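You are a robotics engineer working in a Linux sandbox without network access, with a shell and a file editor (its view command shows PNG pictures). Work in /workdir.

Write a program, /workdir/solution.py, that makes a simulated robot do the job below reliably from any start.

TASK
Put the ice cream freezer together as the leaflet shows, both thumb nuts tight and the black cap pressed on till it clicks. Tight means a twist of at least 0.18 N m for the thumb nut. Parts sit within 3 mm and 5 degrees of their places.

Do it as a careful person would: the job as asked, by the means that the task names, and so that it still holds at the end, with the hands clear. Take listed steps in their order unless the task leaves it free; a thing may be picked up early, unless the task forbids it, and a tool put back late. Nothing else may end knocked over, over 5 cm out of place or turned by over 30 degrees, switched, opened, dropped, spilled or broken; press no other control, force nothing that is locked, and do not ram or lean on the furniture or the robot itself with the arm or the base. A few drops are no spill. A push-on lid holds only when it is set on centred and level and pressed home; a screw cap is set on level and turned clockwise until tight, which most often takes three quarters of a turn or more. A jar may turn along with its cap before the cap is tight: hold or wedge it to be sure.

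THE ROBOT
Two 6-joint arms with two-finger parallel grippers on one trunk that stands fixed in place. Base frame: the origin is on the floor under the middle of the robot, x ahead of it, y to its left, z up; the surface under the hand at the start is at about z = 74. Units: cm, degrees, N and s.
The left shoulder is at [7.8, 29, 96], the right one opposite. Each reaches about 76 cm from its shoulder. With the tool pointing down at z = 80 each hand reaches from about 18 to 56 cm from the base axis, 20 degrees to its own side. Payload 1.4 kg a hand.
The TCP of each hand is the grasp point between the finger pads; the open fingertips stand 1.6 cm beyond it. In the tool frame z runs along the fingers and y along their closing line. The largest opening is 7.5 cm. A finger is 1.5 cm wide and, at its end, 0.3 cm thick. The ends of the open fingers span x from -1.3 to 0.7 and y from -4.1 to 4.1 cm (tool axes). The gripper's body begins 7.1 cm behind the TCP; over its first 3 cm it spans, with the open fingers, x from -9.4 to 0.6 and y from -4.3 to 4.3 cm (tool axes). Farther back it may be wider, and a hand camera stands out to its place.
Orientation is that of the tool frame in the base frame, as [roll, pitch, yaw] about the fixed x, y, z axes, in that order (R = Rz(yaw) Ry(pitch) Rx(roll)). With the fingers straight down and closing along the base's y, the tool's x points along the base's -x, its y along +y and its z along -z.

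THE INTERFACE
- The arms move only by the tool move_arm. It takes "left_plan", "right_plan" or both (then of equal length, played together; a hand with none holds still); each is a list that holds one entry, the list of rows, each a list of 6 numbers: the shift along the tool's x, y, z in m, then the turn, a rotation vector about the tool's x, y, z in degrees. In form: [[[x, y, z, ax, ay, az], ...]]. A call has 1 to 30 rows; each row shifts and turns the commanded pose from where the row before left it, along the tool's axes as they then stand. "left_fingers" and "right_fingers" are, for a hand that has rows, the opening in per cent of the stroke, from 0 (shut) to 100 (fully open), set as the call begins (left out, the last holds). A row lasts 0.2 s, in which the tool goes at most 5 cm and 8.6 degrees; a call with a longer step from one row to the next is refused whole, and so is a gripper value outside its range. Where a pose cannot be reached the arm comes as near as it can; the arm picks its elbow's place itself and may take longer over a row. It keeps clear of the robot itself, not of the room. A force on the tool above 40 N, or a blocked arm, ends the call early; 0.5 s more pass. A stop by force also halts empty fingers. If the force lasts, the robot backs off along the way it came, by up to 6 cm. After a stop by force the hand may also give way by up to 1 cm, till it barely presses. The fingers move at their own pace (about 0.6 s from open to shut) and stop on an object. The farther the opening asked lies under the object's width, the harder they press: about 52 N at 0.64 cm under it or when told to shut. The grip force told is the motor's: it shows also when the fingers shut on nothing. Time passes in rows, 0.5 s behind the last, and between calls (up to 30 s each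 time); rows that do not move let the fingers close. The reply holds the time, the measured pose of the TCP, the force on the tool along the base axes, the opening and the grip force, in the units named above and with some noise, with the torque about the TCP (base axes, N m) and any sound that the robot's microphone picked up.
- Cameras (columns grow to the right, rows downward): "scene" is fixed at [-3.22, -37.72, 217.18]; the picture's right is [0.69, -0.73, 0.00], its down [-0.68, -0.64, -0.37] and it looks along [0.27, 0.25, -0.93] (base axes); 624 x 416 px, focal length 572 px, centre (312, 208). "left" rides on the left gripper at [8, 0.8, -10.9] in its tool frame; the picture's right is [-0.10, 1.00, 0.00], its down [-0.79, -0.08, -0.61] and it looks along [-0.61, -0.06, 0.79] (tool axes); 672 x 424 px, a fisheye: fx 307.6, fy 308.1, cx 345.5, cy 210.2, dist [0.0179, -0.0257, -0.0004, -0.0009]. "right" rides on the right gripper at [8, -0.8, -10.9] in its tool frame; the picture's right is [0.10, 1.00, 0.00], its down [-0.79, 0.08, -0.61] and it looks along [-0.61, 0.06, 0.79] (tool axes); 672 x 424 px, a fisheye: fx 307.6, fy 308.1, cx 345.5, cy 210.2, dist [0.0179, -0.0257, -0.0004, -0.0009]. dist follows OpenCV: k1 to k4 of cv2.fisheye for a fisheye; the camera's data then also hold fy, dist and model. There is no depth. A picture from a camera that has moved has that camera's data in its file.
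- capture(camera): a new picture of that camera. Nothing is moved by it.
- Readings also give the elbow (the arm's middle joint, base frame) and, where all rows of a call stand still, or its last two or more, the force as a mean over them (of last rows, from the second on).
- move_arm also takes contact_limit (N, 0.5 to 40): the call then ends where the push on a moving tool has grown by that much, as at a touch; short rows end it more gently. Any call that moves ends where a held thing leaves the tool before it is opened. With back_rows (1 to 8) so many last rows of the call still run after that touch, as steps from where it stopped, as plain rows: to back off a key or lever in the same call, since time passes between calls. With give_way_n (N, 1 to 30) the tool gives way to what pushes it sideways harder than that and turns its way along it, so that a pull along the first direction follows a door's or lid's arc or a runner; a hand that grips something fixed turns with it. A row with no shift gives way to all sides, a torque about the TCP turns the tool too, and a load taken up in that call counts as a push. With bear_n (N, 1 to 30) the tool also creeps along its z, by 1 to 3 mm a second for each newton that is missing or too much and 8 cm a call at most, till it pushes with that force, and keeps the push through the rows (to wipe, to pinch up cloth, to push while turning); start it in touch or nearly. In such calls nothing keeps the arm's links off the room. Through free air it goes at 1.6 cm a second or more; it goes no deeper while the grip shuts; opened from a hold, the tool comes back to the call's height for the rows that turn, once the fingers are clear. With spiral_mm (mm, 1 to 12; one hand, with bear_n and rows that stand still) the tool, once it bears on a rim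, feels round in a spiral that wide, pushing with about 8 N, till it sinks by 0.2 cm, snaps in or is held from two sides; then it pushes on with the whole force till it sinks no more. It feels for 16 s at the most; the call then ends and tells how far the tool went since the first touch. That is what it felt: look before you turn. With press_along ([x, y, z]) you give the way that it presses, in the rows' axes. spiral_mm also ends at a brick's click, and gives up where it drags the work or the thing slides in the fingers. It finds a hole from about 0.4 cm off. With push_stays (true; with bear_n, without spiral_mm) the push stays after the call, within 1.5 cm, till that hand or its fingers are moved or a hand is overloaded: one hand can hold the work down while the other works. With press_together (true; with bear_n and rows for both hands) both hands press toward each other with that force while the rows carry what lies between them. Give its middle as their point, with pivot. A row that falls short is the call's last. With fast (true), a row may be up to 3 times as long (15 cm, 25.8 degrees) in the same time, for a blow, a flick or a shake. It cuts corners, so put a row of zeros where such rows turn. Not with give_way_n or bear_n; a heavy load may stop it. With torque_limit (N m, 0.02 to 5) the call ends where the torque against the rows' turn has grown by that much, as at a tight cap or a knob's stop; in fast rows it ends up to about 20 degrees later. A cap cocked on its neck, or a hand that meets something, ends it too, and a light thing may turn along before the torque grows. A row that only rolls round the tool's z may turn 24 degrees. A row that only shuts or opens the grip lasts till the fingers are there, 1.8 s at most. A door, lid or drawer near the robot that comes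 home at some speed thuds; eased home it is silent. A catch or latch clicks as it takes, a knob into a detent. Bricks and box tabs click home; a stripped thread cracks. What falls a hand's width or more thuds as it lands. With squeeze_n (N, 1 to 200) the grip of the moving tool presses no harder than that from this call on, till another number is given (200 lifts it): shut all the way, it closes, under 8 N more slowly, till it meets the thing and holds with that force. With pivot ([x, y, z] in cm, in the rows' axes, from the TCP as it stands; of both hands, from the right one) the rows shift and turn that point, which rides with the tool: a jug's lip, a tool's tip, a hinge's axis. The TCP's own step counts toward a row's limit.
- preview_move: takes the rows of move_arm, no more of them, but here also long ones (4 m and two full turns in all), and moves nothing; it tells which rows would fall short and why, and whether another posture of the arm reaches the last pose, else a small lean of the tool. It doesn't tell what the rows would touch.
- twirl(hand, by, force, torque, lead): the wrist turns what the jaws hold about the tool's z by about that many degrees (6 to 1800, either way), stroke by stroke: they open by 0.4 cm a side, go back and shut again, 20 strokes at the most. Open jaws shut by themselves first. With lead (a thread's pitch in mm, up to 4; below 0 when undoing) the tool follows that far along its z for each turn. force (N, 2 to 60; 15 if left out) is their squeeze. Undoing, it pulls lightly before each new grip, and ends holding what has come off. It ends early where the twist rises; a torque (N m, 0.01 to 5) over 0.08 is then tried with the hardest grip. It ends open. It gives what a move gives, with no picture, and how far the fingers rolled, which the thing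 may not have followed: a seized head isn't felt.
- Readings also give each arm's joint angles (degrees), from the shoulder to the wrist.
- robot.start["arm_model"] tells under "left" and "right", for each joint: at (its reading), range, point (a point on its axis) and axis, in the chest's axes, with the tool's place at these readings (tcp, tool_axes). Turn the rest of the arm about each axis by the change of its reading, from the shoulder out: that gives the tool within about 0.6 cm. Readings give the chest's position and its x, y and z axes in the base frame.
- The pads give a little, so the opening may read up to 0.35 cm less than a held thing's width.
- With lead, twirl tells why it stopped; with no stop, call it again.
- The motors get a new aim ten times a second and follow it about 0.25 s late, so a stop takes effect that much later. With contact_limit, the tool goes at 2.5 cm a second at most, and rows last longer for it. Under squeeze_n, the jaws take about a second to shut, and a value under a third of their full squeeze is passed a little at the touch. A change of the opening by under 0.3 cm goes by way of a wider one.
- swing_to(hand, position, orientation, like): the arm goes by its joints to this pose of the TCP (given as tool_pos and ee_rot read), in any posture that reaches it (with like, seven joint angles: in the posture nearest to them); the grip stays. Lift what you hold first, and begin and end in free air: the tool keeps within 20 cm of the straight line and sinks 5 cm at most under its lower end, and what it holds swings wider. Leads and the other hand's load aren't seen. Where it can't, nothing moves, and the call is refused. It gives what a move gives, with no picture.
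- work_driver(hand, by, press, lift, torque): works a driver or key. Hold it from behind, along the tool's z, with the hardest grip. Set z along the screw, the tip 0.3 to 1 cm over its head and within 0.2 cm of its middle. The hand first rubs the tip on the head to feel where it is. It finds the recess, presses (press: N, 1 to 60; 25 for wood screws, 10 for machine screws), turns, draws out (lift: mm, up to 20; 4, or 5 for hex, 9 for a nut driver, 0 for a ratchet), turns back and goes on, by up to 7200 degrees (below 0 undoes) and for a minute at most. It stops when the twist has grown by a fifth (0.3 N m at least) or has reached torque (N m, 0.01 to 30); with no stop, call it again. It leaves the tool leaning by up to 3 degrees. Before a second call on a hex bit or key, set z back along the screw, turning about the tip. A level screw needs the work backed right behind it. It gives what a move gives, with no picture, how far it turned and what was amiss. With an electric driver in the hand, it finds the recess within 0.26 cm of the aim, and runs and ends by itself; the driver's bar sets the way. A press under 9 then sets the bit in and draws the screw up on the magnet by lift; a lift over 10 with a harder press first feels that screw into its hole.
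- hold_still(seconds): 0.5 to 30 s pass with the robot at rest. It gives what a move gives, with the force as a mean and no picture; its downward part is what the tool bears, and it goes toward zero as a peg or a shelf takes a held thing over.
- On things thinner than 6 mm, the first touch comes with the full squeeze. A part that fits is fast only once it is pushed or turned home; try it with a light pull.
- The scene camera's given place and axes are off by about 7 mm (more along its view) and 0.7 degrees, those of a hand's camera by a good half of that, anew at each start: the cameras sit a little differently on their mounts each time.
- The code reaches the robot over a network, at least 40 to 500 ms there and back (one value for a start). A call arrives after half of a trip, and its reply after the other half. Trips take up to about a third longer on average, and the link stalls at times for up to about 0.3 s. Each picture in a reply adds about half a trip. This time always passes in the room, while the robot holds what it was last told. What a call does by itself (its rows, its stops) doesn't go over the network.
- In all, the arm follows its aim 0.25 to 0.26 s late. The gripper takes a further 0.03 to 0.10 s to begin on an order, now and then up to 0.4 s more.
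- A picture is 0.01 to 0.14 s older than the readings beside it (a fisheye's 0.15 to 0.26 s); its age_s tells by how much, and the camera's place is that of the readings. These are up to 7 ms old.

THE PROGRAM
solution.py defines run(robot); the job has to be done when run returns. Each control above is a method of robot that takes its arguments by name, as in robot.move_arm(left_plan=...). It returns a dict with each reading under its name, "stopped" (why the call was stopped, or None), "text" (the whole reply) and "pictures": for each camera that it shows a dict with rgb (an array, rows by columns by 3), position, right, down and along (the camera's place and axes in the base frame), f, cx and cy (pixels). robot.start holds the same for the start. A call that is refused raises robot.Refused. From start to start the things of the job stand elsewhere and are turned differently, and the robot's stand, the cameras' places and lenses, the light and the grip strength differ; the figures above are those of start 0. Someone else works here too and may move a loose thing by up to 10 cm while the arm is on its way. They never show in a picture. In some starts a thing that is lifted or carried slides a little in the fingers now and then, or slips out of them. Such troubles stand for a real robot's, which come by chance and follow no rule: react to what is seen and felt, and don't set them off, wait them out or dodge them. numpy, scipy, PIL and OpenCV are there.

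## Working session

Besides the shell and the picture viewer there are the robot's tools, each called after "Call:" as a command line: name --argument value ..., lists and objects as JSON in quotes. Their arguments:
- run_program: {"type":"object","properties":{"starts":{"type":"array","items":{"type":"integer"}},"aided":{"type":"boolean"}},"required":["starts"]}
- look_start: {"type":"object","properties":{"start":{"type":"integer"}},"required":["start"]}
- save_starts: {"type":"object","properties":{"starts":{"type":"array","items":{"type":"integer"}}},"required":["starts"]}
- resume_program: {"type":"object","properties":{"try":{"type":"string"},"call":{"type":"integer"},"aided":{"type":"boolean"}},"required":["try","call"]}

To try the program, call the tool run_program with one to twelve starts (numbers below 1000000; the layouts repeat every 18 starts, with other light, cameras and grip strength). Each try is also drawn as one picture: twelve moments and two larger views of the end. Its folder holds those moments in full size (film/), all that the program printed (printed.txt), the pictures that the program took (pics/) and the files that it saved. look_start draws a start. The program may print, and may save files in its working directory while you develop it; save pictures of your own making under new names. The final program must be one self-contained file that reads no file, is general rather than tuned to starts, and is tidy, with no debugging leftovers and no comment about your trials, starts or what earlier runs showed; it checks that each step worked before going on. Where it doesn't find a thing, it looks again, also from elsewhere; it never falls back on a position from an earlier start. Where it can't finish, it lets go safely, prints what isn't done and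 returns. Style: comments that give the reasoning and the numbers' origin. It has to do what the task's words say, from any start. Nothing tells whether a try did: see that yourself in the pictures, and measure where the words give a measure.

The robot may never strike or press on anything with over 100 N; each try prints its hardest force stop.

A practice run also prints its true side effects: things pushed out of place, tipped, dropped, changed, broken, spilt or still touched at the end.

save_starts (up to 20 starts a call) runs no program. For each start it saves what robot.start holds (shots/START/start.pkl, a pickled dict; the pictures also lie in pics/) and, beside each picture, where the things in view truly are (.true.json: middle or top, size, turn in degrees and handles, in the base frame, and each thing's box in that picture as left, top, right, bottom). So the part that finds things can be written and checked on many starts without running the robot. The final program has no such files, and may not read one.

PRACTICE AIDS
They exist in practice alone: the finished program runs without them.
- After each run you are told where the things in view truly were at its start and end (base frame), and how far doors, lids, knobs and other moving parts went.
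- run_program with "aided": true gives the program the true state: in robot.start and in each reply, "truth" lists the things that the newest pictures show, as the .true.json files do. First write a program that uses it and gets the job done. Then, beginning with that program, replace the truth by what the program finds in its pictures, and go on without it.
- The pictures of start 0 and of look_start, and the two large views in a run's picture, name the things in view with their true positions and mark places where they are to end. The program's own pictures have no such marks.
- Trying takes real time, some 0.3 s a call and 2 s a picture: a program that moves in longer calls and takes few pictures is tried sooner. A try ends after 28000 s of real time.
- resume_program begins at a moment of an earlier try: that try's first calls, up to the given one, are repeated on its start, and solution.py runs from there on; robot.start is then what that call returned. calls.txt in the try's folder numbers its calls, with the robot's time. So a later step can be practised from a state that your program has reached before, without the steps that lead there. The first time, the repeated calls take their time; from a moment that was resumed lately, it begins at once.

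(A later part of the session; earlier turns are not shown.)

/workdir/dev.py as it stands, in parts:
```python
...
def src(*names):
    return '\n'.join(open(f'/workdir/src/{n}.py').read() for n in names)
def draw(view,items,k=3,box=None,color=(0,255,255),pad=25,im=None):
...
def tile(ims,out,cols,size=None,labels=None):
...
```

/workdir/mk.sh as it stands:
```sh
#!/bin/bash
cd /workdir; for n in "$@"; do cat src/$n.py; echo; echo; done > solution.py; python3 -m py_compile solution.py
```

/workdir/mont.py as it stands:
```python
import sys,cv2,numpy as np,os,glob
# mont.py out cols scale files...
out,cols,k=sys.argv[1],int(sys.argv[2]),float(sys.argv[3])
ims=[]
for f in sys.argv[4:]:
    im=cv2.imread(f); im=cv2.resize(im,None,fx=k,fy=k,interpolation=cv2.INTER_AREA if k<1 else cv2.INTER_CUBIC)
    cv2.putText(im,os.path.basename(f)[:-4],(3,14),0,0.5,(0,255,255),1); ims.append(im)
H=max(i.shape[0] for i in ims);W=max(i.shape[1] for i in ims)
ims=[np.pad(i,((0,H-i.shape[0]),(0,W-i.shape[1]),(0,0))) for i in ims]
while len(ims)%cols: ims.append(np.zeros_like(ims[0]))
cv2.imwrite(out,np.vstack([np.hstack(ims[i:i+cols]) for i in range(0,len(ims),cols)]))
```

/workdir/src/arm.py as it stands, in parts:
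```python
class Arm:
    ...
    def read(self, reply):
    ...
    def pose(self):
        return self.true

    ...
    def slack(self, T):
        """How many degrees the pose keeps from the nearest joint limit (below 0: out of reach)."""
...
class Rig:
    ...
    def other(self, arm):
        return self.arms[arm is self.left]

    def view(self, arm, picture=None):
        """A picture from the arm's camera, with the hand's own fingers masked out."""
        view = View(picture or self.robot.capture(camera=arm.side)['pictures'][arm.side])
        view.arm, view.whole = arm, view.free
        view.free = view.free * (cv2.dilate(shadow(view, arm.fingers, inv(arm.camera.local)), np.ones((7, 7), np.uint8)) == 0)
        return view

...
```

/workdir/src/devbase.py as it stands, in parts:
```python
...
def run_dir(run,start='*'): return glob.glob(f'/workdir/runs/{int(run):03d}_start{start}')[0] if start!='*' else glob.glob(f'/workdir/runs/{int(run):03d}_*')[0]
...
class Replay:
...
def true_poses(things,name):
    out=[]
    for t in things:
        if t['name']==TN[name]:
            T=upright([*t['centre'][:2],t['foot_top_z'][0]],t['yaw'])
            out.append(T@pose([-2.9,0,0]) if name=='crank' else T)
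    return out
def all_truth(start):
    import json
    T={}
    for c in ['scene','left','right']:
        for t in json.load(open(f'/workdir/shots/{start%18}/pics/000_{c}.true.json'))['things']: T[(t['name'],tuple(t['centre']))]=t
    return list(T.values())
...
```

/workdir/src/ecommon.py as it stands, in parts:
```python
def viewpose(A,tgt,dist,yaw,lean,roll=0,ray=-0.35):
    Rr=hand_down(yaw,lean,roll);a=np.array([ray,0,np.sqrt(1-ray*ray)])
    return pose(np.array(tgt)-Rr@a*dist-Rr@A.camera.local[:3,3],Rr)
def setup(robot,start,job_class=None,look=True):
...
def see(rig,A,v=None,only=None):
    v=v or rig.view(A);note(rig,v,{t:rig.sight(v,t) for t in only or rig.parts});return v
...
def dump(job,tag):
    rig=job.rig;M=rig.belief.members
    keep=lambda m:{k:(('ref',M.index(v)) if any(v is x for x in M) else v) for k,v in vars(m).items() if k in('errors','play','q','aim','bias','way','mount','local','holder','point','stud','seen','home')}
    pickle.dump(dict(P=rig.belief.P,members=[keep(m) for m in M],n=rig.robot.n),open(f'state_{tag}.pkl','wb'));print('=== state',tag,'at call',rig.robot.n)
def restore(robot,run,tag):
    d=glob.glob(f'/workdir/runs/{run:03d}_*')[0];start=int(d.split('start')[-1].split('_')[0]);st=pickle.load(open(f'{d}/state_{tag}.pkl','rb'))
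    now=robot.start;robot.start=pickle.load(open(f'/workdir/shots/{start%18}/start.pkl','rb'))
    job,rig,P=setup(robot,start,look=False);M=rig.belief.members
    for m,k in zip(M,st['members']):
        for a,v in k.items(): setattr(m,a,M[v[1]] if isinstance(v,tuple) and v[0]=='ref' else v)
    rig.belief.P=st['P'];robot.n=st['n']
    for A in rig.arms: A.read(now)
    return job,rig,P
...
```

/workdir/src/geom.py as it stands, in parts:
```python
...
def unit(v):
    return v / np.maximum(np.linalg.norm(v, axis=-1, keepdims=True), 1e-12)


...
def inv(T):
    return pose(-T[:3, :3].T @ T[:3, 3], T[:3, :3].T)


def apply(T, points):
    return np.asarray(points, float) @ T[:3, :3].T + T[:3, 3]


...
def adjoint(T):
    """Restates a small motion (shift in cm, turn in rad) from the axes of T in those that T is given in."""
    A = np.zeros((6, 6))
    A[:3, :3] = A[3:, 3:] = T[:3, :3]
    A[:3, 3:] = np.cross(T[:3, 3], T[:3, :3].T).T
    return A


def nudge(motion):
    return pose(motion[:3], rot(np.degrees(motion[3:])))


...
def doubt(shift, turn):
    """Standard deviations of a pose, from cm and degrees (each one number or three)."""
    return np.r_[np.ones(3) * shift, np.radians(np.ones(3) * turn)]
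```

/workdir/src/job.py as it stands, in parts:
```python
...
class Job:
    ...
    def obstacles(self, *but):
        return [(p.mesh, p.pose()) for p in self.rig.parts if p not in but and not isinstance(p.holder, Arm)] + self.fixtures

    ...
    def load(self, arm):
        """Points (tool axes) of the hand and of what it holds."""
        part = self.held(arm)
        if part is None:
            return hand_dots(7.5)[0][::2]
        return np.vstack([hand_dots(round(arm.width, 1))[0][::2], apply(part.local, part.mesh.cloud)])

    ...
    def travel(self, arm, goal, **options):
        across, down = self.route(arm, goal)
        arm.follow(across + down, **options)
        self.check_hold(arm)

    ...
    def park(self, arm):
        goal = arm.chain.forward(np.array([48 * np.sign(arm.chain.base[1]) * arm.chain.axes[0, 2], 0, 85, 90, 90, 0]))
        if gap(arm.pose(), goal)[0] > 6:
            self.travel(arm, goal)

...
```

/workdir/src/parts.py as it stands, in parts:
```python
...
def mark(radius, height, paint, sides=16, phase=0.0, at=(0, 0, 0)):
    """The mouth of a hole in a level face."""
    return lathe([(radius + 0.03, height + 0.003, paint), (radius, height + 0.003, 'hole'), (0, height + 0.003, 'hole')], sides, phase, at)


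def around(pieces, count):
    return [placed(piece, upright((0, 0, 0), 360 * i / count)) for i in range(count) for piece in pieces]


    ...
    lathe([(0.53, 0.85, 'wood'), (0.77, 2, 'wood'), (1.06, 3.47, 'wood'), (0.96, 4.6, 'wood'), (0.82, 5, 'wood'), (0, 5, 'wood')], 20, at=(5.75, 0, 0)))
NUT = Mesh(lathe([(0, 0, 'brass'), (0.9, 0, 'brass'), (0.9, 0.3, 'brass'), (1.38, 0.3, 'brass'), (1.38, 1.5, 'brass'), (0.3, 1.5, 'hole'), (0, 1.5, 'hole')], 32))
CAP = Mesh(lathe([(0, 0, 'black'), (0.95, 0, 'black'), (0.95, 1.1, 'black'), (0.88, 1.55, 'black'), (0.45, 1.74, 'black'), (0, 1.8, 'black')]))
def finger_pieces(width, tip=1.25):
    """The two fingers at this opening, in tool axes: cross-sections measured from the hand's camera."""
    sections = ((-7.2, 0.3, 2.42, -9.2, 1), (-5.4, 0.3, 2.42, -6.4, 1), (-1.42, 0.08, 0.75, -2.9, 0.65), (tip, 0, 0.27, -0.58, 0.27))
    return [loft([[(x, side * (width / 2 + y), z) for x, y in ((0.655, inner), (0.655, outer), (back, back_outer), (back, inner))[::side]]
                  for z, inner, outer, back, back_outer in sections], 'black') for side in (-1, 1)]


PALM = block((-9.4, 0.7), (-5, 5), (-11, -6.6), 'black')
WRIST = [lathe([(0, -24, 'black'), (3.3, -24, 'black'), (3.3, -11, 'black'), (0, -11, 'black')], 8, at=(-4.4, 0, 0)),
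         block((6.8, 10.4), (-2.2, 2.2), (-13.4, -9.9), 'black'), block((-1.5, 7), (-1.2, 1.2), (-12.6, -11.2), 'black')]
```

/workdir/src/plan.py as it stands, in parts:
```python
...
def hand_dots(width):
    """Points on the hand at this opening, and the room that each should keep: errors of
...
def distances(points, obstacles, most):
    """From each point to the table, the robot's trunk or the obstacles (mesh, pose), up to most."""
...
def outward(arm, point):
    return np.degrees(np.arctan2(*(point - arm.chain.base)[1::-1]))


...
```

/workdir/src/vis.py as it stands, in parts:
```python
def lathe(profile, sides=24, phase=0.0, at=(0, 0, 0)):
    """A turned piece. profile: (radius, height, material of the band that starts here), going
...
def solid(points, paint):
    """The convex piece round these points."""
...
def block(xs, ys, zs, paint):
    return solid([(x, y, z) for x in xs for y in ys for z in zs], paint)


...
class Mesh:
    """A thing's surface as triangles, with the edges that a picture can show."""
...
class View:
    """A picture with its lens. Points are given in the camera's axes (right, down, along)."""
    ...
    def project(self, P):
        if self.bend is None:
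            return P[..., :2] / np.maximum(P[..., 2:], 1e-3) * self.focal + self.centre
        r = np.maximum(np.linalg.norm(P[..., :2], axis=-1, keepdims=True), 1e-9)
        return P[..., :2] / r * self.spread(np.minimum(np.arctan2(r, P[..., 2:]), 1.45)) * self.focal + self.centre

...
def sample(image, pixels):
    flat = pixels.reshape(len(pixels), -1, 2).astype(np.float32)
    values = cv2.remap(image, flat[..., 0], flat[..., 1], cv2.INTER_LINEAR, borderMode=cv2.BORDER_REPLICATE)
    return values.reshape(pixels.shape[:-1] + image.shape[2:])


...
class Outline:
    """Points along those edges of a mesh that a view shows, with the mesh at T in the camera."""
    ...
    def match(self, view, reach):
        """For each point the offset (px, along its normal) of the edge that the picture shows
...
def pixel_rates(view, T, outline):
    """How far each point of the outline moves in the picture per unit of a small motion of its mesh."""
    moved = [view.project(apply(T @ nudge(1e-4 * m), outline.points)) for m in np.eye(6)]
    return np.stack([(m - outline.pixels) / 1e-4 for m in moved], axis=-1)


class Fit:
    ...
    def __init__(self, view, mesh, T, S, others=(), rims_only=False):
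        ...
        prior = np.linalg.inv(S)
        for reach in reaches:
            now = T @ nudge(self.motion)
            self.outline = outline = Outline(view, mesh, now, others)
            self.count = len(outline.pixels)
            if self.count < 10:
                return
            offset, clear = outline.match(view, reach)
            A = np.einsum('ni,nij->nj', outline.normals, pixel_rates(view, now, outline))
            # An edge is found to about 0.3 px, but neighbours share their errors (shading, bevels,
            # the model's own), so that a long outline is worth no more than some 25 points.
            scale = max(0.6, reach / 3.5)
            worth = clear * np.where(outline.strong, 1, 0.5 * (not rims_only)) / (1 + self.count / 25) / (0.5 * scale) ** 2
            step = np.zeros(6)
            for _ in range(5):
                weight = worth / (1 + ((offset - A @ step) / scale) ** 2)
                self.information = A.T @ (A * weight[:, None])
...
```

View /workdir/v/nut.png

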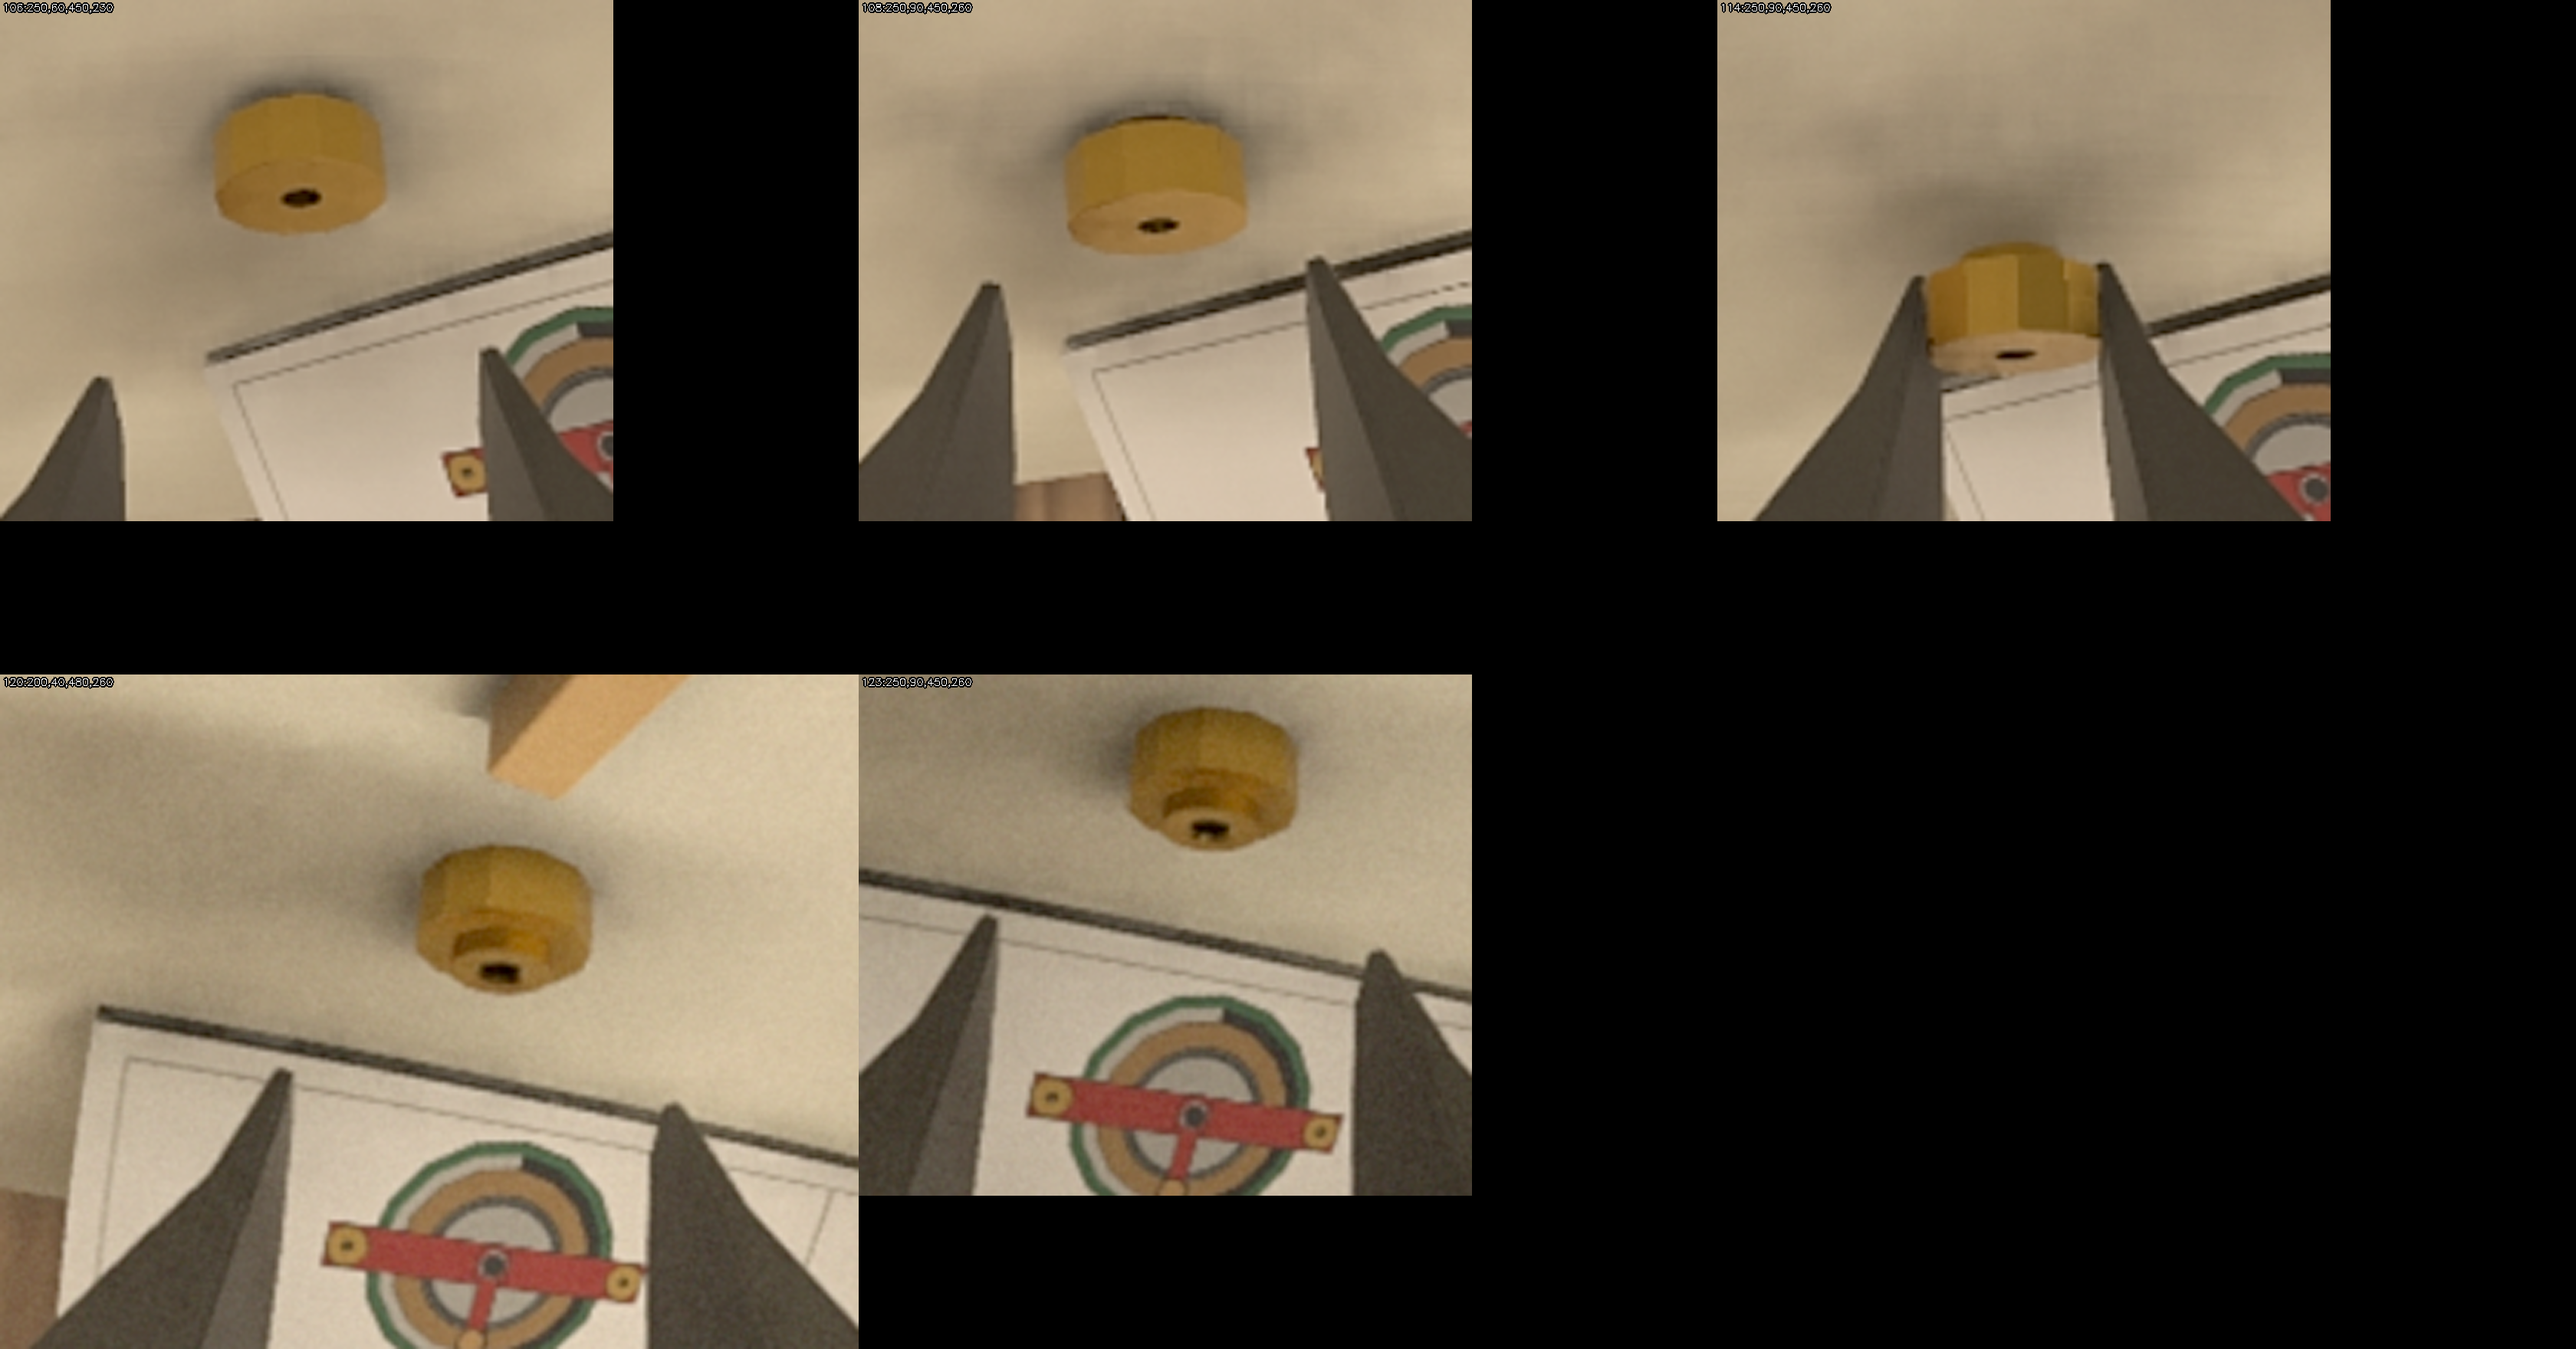

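```bash
cd /workdir && python3 - <<'E'
import re
s=open('src/parts.py').read()
s=s.replace("""NUT = Mesh(lathe([(0, 0, 'brass'), (0.9, 0, 'brass'), (0.9, 0.3, 'brass'), (1.38, 0.3, 'brass'), (1.38, 1.5, 'brass'), (0.3, 1.5, 'hole'), (0, 1.5, 'hole')], 32))""",
"""NUT = Mesh(lathe([(0, 0, 'hole'), (0.3, 0, 'brass'), (0.75, 0, 'brass'), (0.75, 0.45, 'brass'), (1.4, 0.45, 'brass'), (1.4, 1.5, 'brass'), (0.3, 1.5, 'hole'), (0, 1.5, 'hole')], 12))""")
open('src/parts.py','w').write(s)
s=open('src/job.py').read()
s=s.replace("0, 85, 90, 90, 0]","0, 85, 80, 90, 0]")
open('src/job.py','w').write(s)
s=open('src/ecommon.py').read()
s=s.replace("def restore(robot,run,tag):\n    d=glob.glob(f'/workdir/runs/{run:03d}_*')[0];","def restore(robot,run,tag,start='*'):\n    d=run_dir(run,start);")
open('src/ecommon.py','w').write(s)
E
cat > src/e8.py <<'E'
def main(robot,start):
    job,rig,P=setup(robot,start);rng=np.random.default_rng(start)
    T=[('nut',(0,0,1)),('nut2',(0,0,1)),('cap',(0,0,1)),('crank',(1,0,1)),('bridge',(10,0,1)),('bridge',(0,0,1)),('lid',(0,0,1.5)),('dasher',(0,0,14)),('pail',(10,0,15)),('pail',(-10,0,15)),('canister',(0,0,11))]
    for A in rig.arms:
        job.park(rig.other(A))
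        for name,pt in T:
            p=apply(P[name].pose(),pt)
            if min(rig.arms,key=lambda a:np.linalg.norm((a.chain.base-p)[:2])) is not A: continue
            n=0
            for k in range(400):
                U=viewpose(A,p+rng.normal(size=3)*[1.2,1.2,0],rng.uniform(15.5,20),outward(A,p)+rng.uniform(-110,110),rng.uniform(-10,55),0,ray=rng.uniform(-.5,-.25))
                if A.slack(U)<8 or distances(apply(U,hand_dots(7.5)[0]),job.obstacles(),3).min()<1.6 or apply(U,hand_dots(7.5)[0])[:,0].max()>66: continue
                try: job.travel(A,U)
                except Trouble: continue
                see(rig,A);n+=1
                if n>=5: break
E
./mk.sh geom vis belief parts arm plan kinds job devbase ecommon e8
```

```text
(no output)
```

Call:
run_program --starts '[4,7]' --aided true

```text
start 4: the program ran to its end; ended at 308 s after 110 calls; force stops 0; side effects: none; picture: runs/014_start4/film.png
truly, at the start (base frame, cm): freezer pail middle [45.2, 12.6, 81.9], turned -96.0 degrees; cream canister middle [62.2, 25.8, 79.6], turned 9.0 degrees; dasher middle [37.3, 48.8, 81.9], turned -97.0 degrees; canister lid middle [54.0, 43.6, 75.2], turned -137.0 degrees; bridge middle [49.1, -19.7, 75.7], turned -71.0 degrees; crank middle [62.0, -4.2, 76.5], turned 85.0 degrees; thumb nut middle [63.9, 6.7, 74.7], turned -72.0 degrees; thumb nut middle [31.7, 12.3, 74.7], turned 76.0 degrees; crank cap middle [51.3, -5.5, 74.9], turned -44.0 degrees; bridge rest middle [49.1, -19.7, 74.6], turned -71.0 degrees
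truly, at the end (base frame, cm): freezer pail middle [45.2, 12.6, 81.9], turned -96.0 degrees; cream canister middle [62.2, 25.8, 79.6], turned 9.0 degrees; dasher middle [37.3, 48.8, 81.9], turned -97.0 degrees; canister lid middle [54.0, 43.6, 75.2], turned -137.0 degrees; bridge middle [49.1, -19.7, 75.7], turned -71.0 degrees; crank middle [62.0, -4.2, 76.5], turned 85.0 degrees; thumb nut middle [63.9, 6.7, 74.7], turned -72.0 degrees; thumb nut middle [31.7, 12.3, 74.7], turned 76.0 degrees; crank cap middle [51.3, -5.5, 74.9], turned -44.0 degrees; bridge rest middle [49.1, -19.7, 74.6], turned -71.0 degrees

start 7: the program ran to its end; ended at 306 s after 120 calls; force stops 0; side effects: none; picture: runs/014_start7/film.png
truly, at the start (base frame, cm): freezer pail middle [44.2, 2.5, 81.9], turned 3.0 degrees; cream canister middle [63.6, 7.0, 79.6], turned 114.0 degrees; dasher middle [48.7, 24.8, 81.9], turned -115.0 degrees; canister lid middle [48.8, 40.5, 75.2], turned 118.0 degrees; bridge middle [62.6, -23.2, 75.7], turned -90.0 degrees; crank middle [38.1, -21.8, 76.5], turned -51.0 degrees; thumb nut middle [54.9, -11.3, 74.7], turned -150.0 degrees; thumb nut middle [53.9, -39.8, 74.7], turned -168.0 degrees; crank cap middle [51.7, -17.2, 74.9], turned 0.0 degrees; bridge rest middle [62.6, -23.2, 74.6], turned -90.0 degrees
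truly, at the end (base frame, cm): freezer pail middle [44.2, 2.5, 81.9], turned 3.0 degrees; cream canister middle [63.6, 7.0, 79.6], turned 114.0 degrees; dasher middle [48.7, 24.8, 81.9], turned -115.0 degrees; canister lid middle [48.8, 40.5, 75.2], turned 118.0 degrees; bridge middle [62.6, -23.2, 75.7], turned -90.0 degrees; crank middle [38.1, -21.8, 76.5], turned -51.0 degrees; thumb nut middle [54.9, -11.3, 74.7], turned -150.0 degrees; thumb nut middle [53.9, -39.8, 74.7], turned -168.0 degrees; crank cap middle [51.7, -17.2, 74.9], turned 0.0 degrees; bridge rest middle [62.6, -23.2, 74.6], turned -90.0 degrees; leaflet middle [85.7, -3.5, 87.3], turned -103.0 degrees
```

```bash
cd /workdir && cat > src/shapes2.py <<'E'
def s_pail(s): return Mesh(
    lathe([(0, 0, 'green'), (s['r0'], 0, 'green'), (s['r0']+(s['r1']-s['r0'])*s['h1']/s['rim'], s['h1'], 'hoop'), (s['r0']+(s['r1']-s['r0'])*s['h2']/s['rim'], s['h2'], 'green'), (s['r0']+(s['r1']-s['r0'])*s['h3']/s['rim'], s['h3'], 'hoop'),
           (s['r0']+(s['r1']-s['r0'])*s['h4']/s['rim'], s['h4'], 'green'), (s['r1'], s['rim'], 'green'), (s['r2'], s['rim'], 'green'), (s['r3'], s['floor'], 'wood'), (0, s['floor'], 'wood')], 16),
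    lathe([(s['so'], s['floor'], 'iron'), (s['so'], s['sh'], 'iron'), (s['si'], s['sh'], 'iron'), (s['si'], s['floor'], 'iron')], 32),
    *around([solid([(x, y, z) for y in (-s['ew'], s['ew']) for x, z in ((s['ei'], s['ear']), (s['eo'], s['ear']), (s['eo'], s['e1']), (s['e2x'], s['e2']))], 'iron'),
             lathe([(s['sr'], s['ear'], 'tin'), (s['sr'], s['top']-s['sc'], 'tin'), (s['sr']-s['sc'], s['top'], 'tin'), (0, s['top'], 'tin')], 12, at=(s['stud'], 0, 0))], 2))
def s_canister(s): return Mesh(lathe([(0,0,'tin'),(s['r'],0,'tin'),(s['r'],s['h'],'tin'),(s['ri'],s['h'],'tin'),(s['ri'],s['f'],'tin'),(0,s['f'],'tin')],40))
def s_lid(s): return Mesh(lathe([(0,0,'tin'),(s['rp'],0,'tin'),(s['rp'],s['z0'],'tin'),(s['r'],s['z0'],'tin'),(s['r'],s['z1'],'tin'),(s['rk'],s['z1'],'tin'),(s['rk'],s['h'],'tin'),(s['rh'],s['h'],'hole'),(0,s['h'],'hole')],40))
def s_dasher(s): return Mesh(lathe([(0,0.1,'iron'),(s['r'],0.1,'iron'),(s['r'],s['z1'],'iron'),(0,s['z1'],'iron')],16),block((-s['q'],s['q']),(-s['q'],s['q']),(s['z1'],s['z2']),'iron'),
        lathe([(s['p'],s['z2'],'iron'),(s['p'],s['h']-.12,'iron'),(s['p']-.1,s['h'],'iron'),(0,s['h'],'iron')],12),
        *around([block((s['bi'],s['bo']),(-s['bt'],s['bt']),(s['b0'],s['b1']),'wood'),block((0.3,s['fo']),(-s['fw'],s['fw']),(0,s['fh']),'iron'),
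            block((0.3,s['bi']),(-s['cw'],s['cw']),(s['c1']-s['ch'],s['c1']+s['ch']),'iron'),block((0.3,s['bi']),(-s['cw'],s['cw']),(s['c2']-s['ch'],s['c2']+s['ch']),'iron')],4))
def s_bridge(s): return Mesh(block((-s['l'],s['l']),(-s['w'],s['w']),(0,s['h']),'red'),mark(s['rc'],s['h'],'red'),*around([mark(s['re'],s['h'],'red',at=(s['x'],0,0)),block((-s['rl'],s['rl']),(s['rw'],s['w']),(s['h'],s['rh']),'red')],2))
def s_crank(s):
    k=[(s['k0'],s['a1'],'wood'),(s['k1'],s['kz1'],'wood'),(s['k2'],s['kz2'],'wood'),(s['k3'],s['kz3'],'wood'),(s['k4'],s['h'],'wood'),(0,s['h'],'wood')]
    return Mesh(block((-s['u'],s['u']),(-s['u'],s['u']),(0,s['uh']),'red'),mark(s['q']*2**.5,s['uh'],'red',4,45),block((s['u'],s['l']),(-s['w'],s['w']),(s['a0'],s['a1']),'red'),lathe(k,20,at=(s['kx'],0,0)))
def s_nut(s): return Mesh(lathe([(0,0,'hole'),(.3,0,'brass'),(s['rf'],0,'brass'),(s['rf'],s['z'],'brass'),(s['r'],s['z'],'brass'),(s['r'],s['h'],'brass'),(s['rh'],s['h'],'hole'),(0,s['h'],'hole')],int(s['n']),s['ph']))
def s_cap(s): return Mesh(lathe([(0,0,'black'),(s['r0'],0,'black'),(s['r'],s['z1'],'black'),(s['r2'],s['z2'],'black'),(s['r3'],s['z3'],'black'),(0,s['h'],'black')],24))
SH=dict(
 pail=(s_pail,dict(r0=7.55,r1=8.6,h1=1.66,h2=2.63,h3=9.72,h4=10.67,rim=12.89,r2=7.69,r3=6.77,floor=1.17,so=4.97,sh=2.11,si=4.11,ew=1.3,ei=8.3,eo=11.3,ear=14.25,e1=13.41,e2x=8.27,e2=9.35,sr=.23,sc=.08,top=15.9,stud=10),
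    dict(r0=.1,r1=.05,h1=.1,h2=.1,h3=.1,h4=.1,rim=.1,r2=.1,r3=.1,floor=.1,so=.1,sh=.1,si=.1,ew=.1,ei=.1,eo=.05,ear=.1,e1=.1,e2=.2,sr=.05,top=.05,stud=.05)),
 canister=(s_canister,dict(r=4,h=11.2,ri=3.7,f=0.4),dict(r=.05,h=.05,ri=.1,f=.1)),
 lid=(s_lid,dict(rp=3.6,z0=.6,r=4.25,z1=.85,rk=1.57,h=2.35,rh=.56),dict(z0=.1,z1=.1,r=.05,rk=.1,h=.05,rh=.1)),
 dasher=(s_dasher,dict(r=.48,z1=13.7,q=.34,z2=14.8,p=.3,h=15.8,bi=2.68,bo=3.5,bt=.29,b0=.3,b1=9.27,fo=3.35,fw=.25,fh=.3,cw=.19,ch=.29,c1=4.72,c2=8.78),dict(r=.1,z1=.3,q=.1,z2=.3,p=.1,h=.05,bi=.2,bo=.05,bt=.1,b0=.3,b1=.3,fo=.2,fw=.1,fh=.2,cw=.1,ch=.1,c1=.3,c2=.3)),
 bridge=(s_bridge,dict(l=11.3,w=1.5,h=.8,rc=.58,re=.37,x=10,rl=7,rw=1.3,rh=.9),dict(l=.05,rc=.1,re=.1,x=.05,w=.05,h=.05,rw=.1,rh=.05)),
 crank=(s_crank,dict(u=1.1,uh=1.22,q=.375,l=6.76,w=.57,a0=0,a1=.85,kx=5.75,k0=.53,k1=.77,kz1=2,k2=1.06,kz2=3.47,k3=.96,kz3=4.6,k4=.82,h=5),dict(u=.05,uh=.1,q=.1,l=.2,w=.1,a0=.1,a1=.1,kx=.1,k0=.1,k1=.1,k2=.1,kz2=.4,k3=.1,k4=.15,h=.05)),
 nut=(s_nut,dict(r=1.4,h=1.5,rh=.3,rf=.75,z=.45,n=12,ph=0),dict(r=.05,rh=.1,h=.05,z=.15,rf=.1,ph=5)),
 cap=(s_cap,dict(r0=.95,r=.95,z1=1.1,r2=.88,z2=1.55,r3=.45,z3=1.74,h=1.8),dict(r0=.1,r=.05,z1=.3,r2=.1,r3=.15,z3=.1,h=.05)))
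E
cat > t16.py <<'E'
# camera poses of the static survey runs, by the filter -> v/cams.pkl
from dev import *
exec(src('geom','vis','belief','parts','arm','plan','kinds','job','devbase','ecommon'))
note=lambda *a:None
out=[]
for run,start in [(14,4),(14,7),(8,2),(8,5)]:
    R=Replay(run,start);job,rig,P=setup(R,start)
    for i,(n,k,r) in enumerate(R.log[1:],1):
        if isinstance(r,str): continue
        if n!='capture':
            for A in rig.arms: A.read(r)
            continue
        A=getattr(rig,k['camera']);pic=r['pictures'][A.side];v=see(rig,A,rig.view(A,pic))
        out.append(dict(run=run,start=start,n=i,side=A.side,pic=dict(pic,rgb=cv2.imencode('.png',pic['rgb'])[1]),C=A.camera.pose(),free=np.packbits(v.free),other=rig.other(A).pose()))
    print(run,start,len(out),flush=True)
pickle.dump(out,open('v/cams.pkl','wb'))
E
time python3 t16.py
```

```text
14 4 50
14 7 105
8 2 157
8 5 209
real	0m29.816s
user	0m46.822s
sys	0m0.923s
```

```bash
cd /workdir && cat > t17.py <<'E'
from dev import *
exec(src('geom','vis','belief','parts','devbase','shapes2'))
import scipy.sparse as sp, scipy.sparse.linalg as spl
D=pickle.load(open('v/cams.pkl','rb'));D=[d for i,d in enumerate(D) if d['run']==14 or i%3==0]
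for a in sys.argv[1:]:
    k,v=a.split('=');n,p=k.split('.');SH[n][1][p]=float(v)
off={};x0=[];sg=[]
def add(key,val,s): off[key]=slice(len(x0),len(x0)+len(val));x0.extend(val);sg.extend(s)
for n,(b,s,f) in SH.items(): add(n,[s[k] for k in f],list(f.values()))
add('bias',[0],[.3])
obj={}
for st in {d['start'] for d in D}:
    th=all_truth(st)
    for n in SH:
        for i,T in enumerate(true_poses(th,n)): obj[st,n,i]=T;add((st,n,i),np.zeros(6),doubt((.04,.04,.003),(.01,.01,.4)))
for i,d in enumerate(D):
    d['v']=v=View(dict(d['pic'],rgb=cv2.imdecode(d['pic']['rgb'],1)));v.free=np.unpackbits(d['free'])[:v.free.size].reshape(v.free.shape);v.rgb=v.rgb[:,:,:]
    add(i,np.zeros(6),doubt(.3,.5))
x0=np.array(x0,float);sg=np.array(sg);x=x0.copy();hand=Mesh(*finger_pieces(7.5),PALM,*WRIST)
for reach in (3,3,2,2,2):
    M={}
    for n,(b,s,f) in SH.items():
        sh=dict(s,**dict(zip(f,x[off[n]])));m=b(sh);M[n]=m,[(b(dict(sh,**{k:sh[k]+1e-3})).points-m.points)/1e-3 for k in f]
    rows=[];cols=[];vals=[];O=[];W=[];N=0;tag=[];ims={n:[] for n in SH}
    for i,d in enumerate(D):
        v=d['v'];C=inv(d['C']@nudge(x[off[i]]))
        B={k:(M[k[1]][0],C@T@nudge(x[off[k]])) for k,T in obj.items() if k[0]==d['start']}
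        for k,(m,T) in B.items():
            c=apply(T,m.middle)
            if c[2]<3 or np.linalg.norm(c)>55 or np.arccos(c[2]/np.linalg.norm(c))>1.1+m.radius/np.linalg.norm(c): continue
            near=[b for kk,b in B.items() if kk!=k and np.linalg.norm(np.cross(apply(b[1],b[0].middle),unit(c)))<b[0].radius+m.radius]
            ol=Outline(v,m,T,near+[(hand,C@d['other'])],2.5)
            if len(ol.pixels)<10: continue
            o,w=ol.match(v,reach);w=w*np.where(ol.strong,1,.5)/(1+len(w)/150)
            u,vv=m.ends[ol.edge].T
            Js=np.array([np.sum((v.project(apply(T,ol.points+(dp[u]*ol.share+dp[vv]*(1-ol.share))*1e-3))-ol.pixels)*ol.normals,1)/1e-3 for dp in M[k[1]][1]]).T
            Jo=np.einsum('ni,nij->nj',ol.normals,pixel_rates(v,T,ol));Jc=-Jo@adjoint(inv(T))
            g=(sample(v.tone,ol.pixels+ol.normals*(o[:,None]+1.5))-sample(v.tone,ol.pixels+ol.normals*(o[:,None]-1.5))).mean(1)/(sample(v.tone,ol.pixels+ol.normals*o[:,None]).mean(1)+25)
            Jb=np.clip(g,-1,1)[:,None];o=o-Jb[:,0]*x[off['bias']]
            J=np.hstack([Js,Jo,Jc,Jb]);cc=np.r_[off[k[1]],off[k],off[i],off['bias']]
            rows.append(np.repeat(np.arange(len(o))+N,len(cc)));cols.append(np.tile(cc,len(o)));vals.append(J.ravel());O.append(o);W.append(w);N+=len(o);tag+=[k[1]]*len(o)
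            if np.linalg.norm(c)<m.radius+19 and len(ims[k[1]])<30: ims[k[1]].append((v,ol.pixels))
    J=sp.csr_matrix((np.concatenate(vals),(np.concatenate(rows),np.concatenate(cols))),shape=(N,len(x)));O=np.concatenate(O);W=np.concatenate(W);dx=np.zeros(len(x));tag=np.array(tag)
    for _ in range(5):
        r=O-J@dx;ww=W/(1+(r/.5)**2)/.4**2;H=(J.T@J.multiply(ww[:,None])).toarray()+np.diag(1/sg**2);dx=np.linalg.solve(H,J.T@(ww*O)-(x-x0)/sg**2)
    x+=dx
sd=np.sqrt(np.diag(np.linalg.inv(H)));print('bias',x[off['bias']])
for n,(b,s,f) in SH.items():
    print(n,'med',round(np.median(np.abs(r[(tag==n)&(W>.1)])),3),', '.join(f'{k}={v:.3f}({e:.3f})' for k,v,e in zip(f,x[off[n]],sd[off[n]])))
    sel=ims[n][::max(1,len(ims[n])//8)][:8]
    if sel: tile([draw(v,[p],6,'auto',pad=8) for v,p in sel],f'v/ba_{n}.png',4,(480,480))
E
time python3 t17.py
```

```text
bias [-0.33]
pail med 0.213 r0=7.604(0.003), r1=8.610(0.003), h1=1.932(0.003), h2=2.828(0.003), h3=9.960(0.004), h4=10.860(0.004), rim=12.988(0.004), r2=7.697(0.003), r3=6.762(0.007), floor=1.217(0.013), so=5.005(0.008), sh=2.284(0.015), si=4.081(0.008), ew=1.304(0.002), ei=8.295(0.004), eo=11.295(0.005), ear=14.295(0.005), e1=13.472(0.009), e2=9.465(0.006), sr=0.185(0.003), top=15.898(0.009), stud=10.003(0.005)
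canister med 0.199 r=3.995(0.002), h=11.173(0.004), ri=3.709(0.002), f=0.347(0.053)
lid med 0.161 z0=0.567(0.006), z1=0.831(0.006), r=4.268(0.002), rk=1.605(0.002), h=2.287(0.006), rh=0.574(0.003)
dasher med 0.257 r=0.503(0.002), z1=13.636(0.011), q=0.346(0.003), z2=14.825(0.012), p=0.274(0.004), h=15.790(0.011), bi=2.621(0.002), bo=3.472(0.003), bt=0.274(0.002), b0=0.097(0.014), b1=9.254(0.007), fo=3.148(0.031), fw=0.242(0.005), fh=-0.016(0.010), cw=0.161(0.002), ch=0.351(0.003), c1=4.726(0.006), c2=8.734(0.006)
bridge med 0.297 l=11.269(0.005), rc=0.593(0.004), re=0.382(0.003), x=9.886(0.005), w=1.526(0.001), h=0.755(0.002), rw=1.526(0.002), rh=0.832(0.002)
crank med 0.179 u=1.104(0.001), uh=1.201(0.003), q=0.395(0.003), l=6.730(0.006), w=0.659(0.002), a0=0.058(0.004), a1=0.623(0.004), kx=5.786(0.003), k0=0.575(0.005), k1=0.812(0.004), k2=1.086(0.003), kz2=3.359(0.020), k3=0.952(0.003), k4=0.774(0.005), h=4.904(0.005)
nut med 0.156 r=1.397(0.001), rh=0.324(0.002), h=1.494(0.003), z=0.404(0.003), rf=0.845(0.007), ph=-0.080(0.273)
cap med 0.17 r0=0.932(0.002), r=0.937(0.002), z1=1.113(0.017), r2=0.840(0.001), r3=0.408(0.025), z3=1.808(0.012), h=1.800(0.050)
real	0m26.782s
user	0m40.038s
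sys	0m1.933s
```

```bash
cd /workdir && python3 mont.py v/m.png 1 1 v/ba_bridge.png v/ba_crank.png
```

```text
(no output)
```

View /workdir/v/m.png

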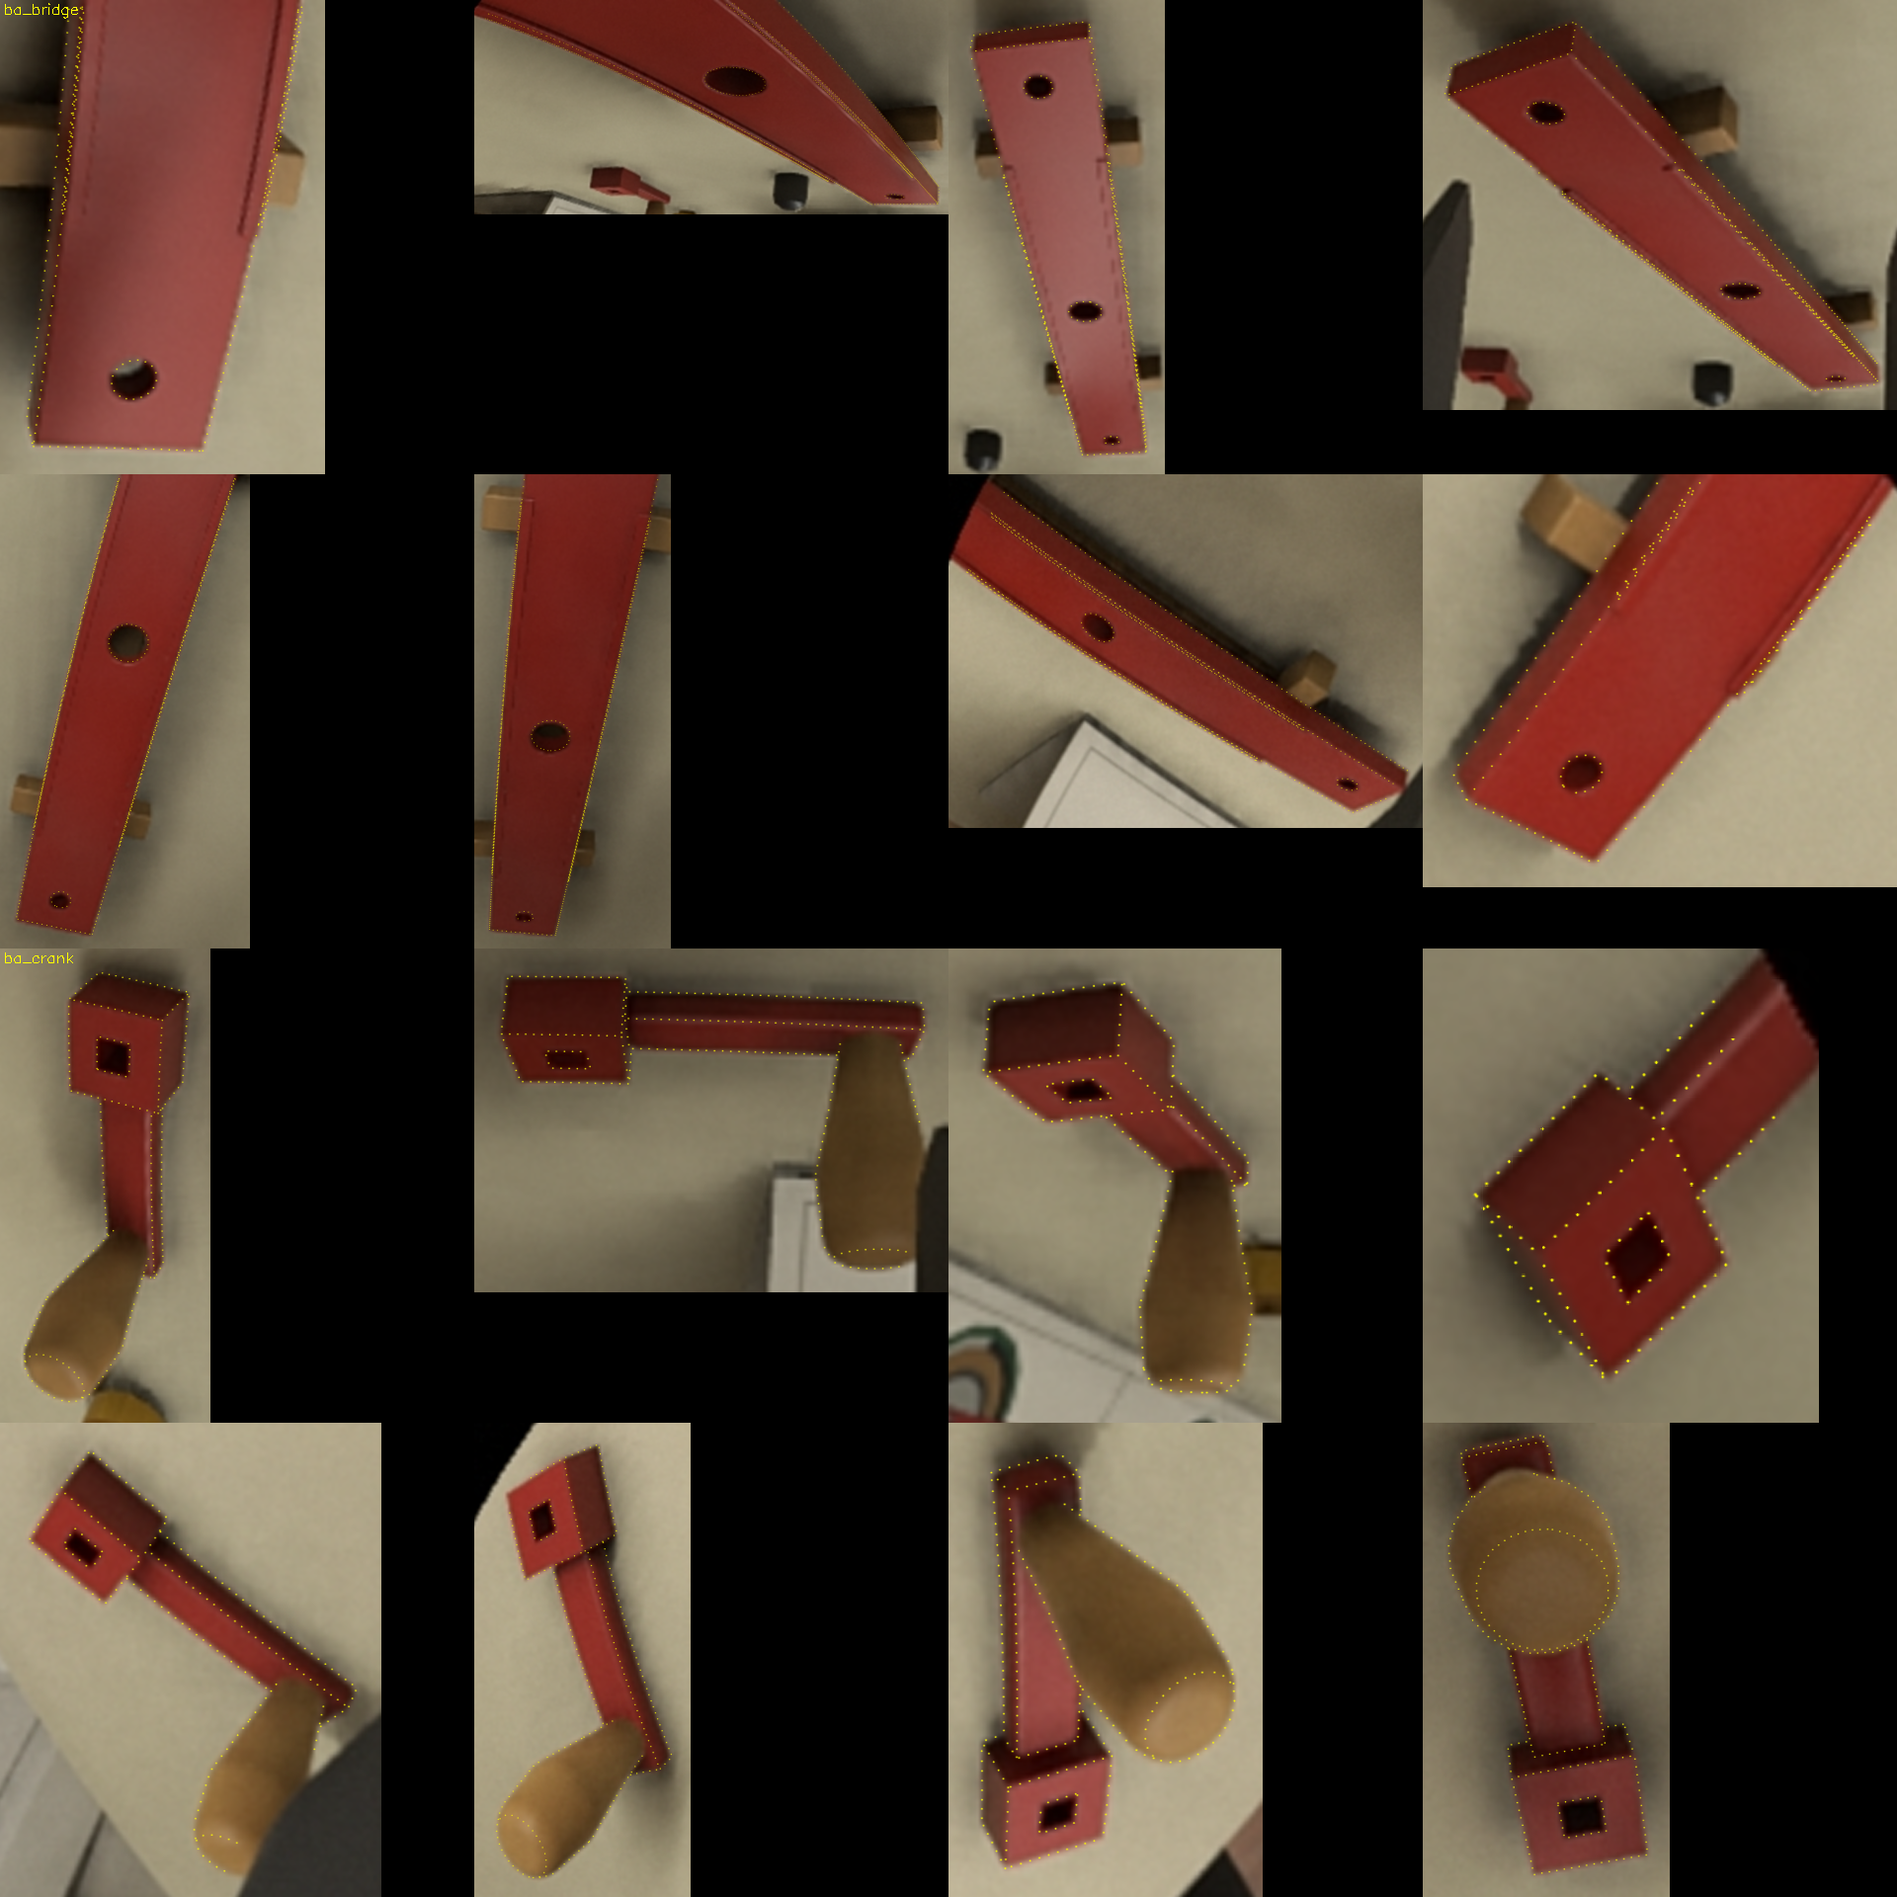

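```bash
cd /workdir && python3 mont.py v/m.png 1 1 v/ba_dasher.png v/ba_cap.png; cat > t18.py <<'E'
from dev import *
exec(src('geom','vis','belief','parts','devbase','shapes2'))
D=pickle.load(open('v/cams.pkl','rb'));D=[d for d in D if d['run']==14]
def crops(name,pt,rad,dmax,idx=0):
    out=[]
    for d in D:
        T=true_poses(all_truth(d['start']),name)[idx];p=apply(inv(d['C'])@T,pt)
        if p[2]<3 or np.linalg.norm(p)>dmax: continue
        v=View(dict(d['pic'],rgb=cv2.imdecode(d['pic']['rgb'],1)));u=v.project(p);r=int(rad*308/np.linalg.norm(p));x,y=u.astype(int)
        if x-r<0 or y-r<0 or x+r>671 or y+r>300: continue
        out.append((255*(cv2.resize(np.ascontiguousarray(v.rgb[y-r:y+r,x-r:x+r,::-1]),(380,380),interpolation=cv2.INTER_CUBIC)/255.)**.6).astype(np.uint8))
    return out
tile(crops('dasher',(0,0,14.5),2,21)[:10]+crops('pail',(10,0,15),1.6,20)[:5]+crops('pail',(-10,0,15),1.6,20)[:5],'v/c.png',5)
E
python3 t18.py
```

```text
(no output)
```

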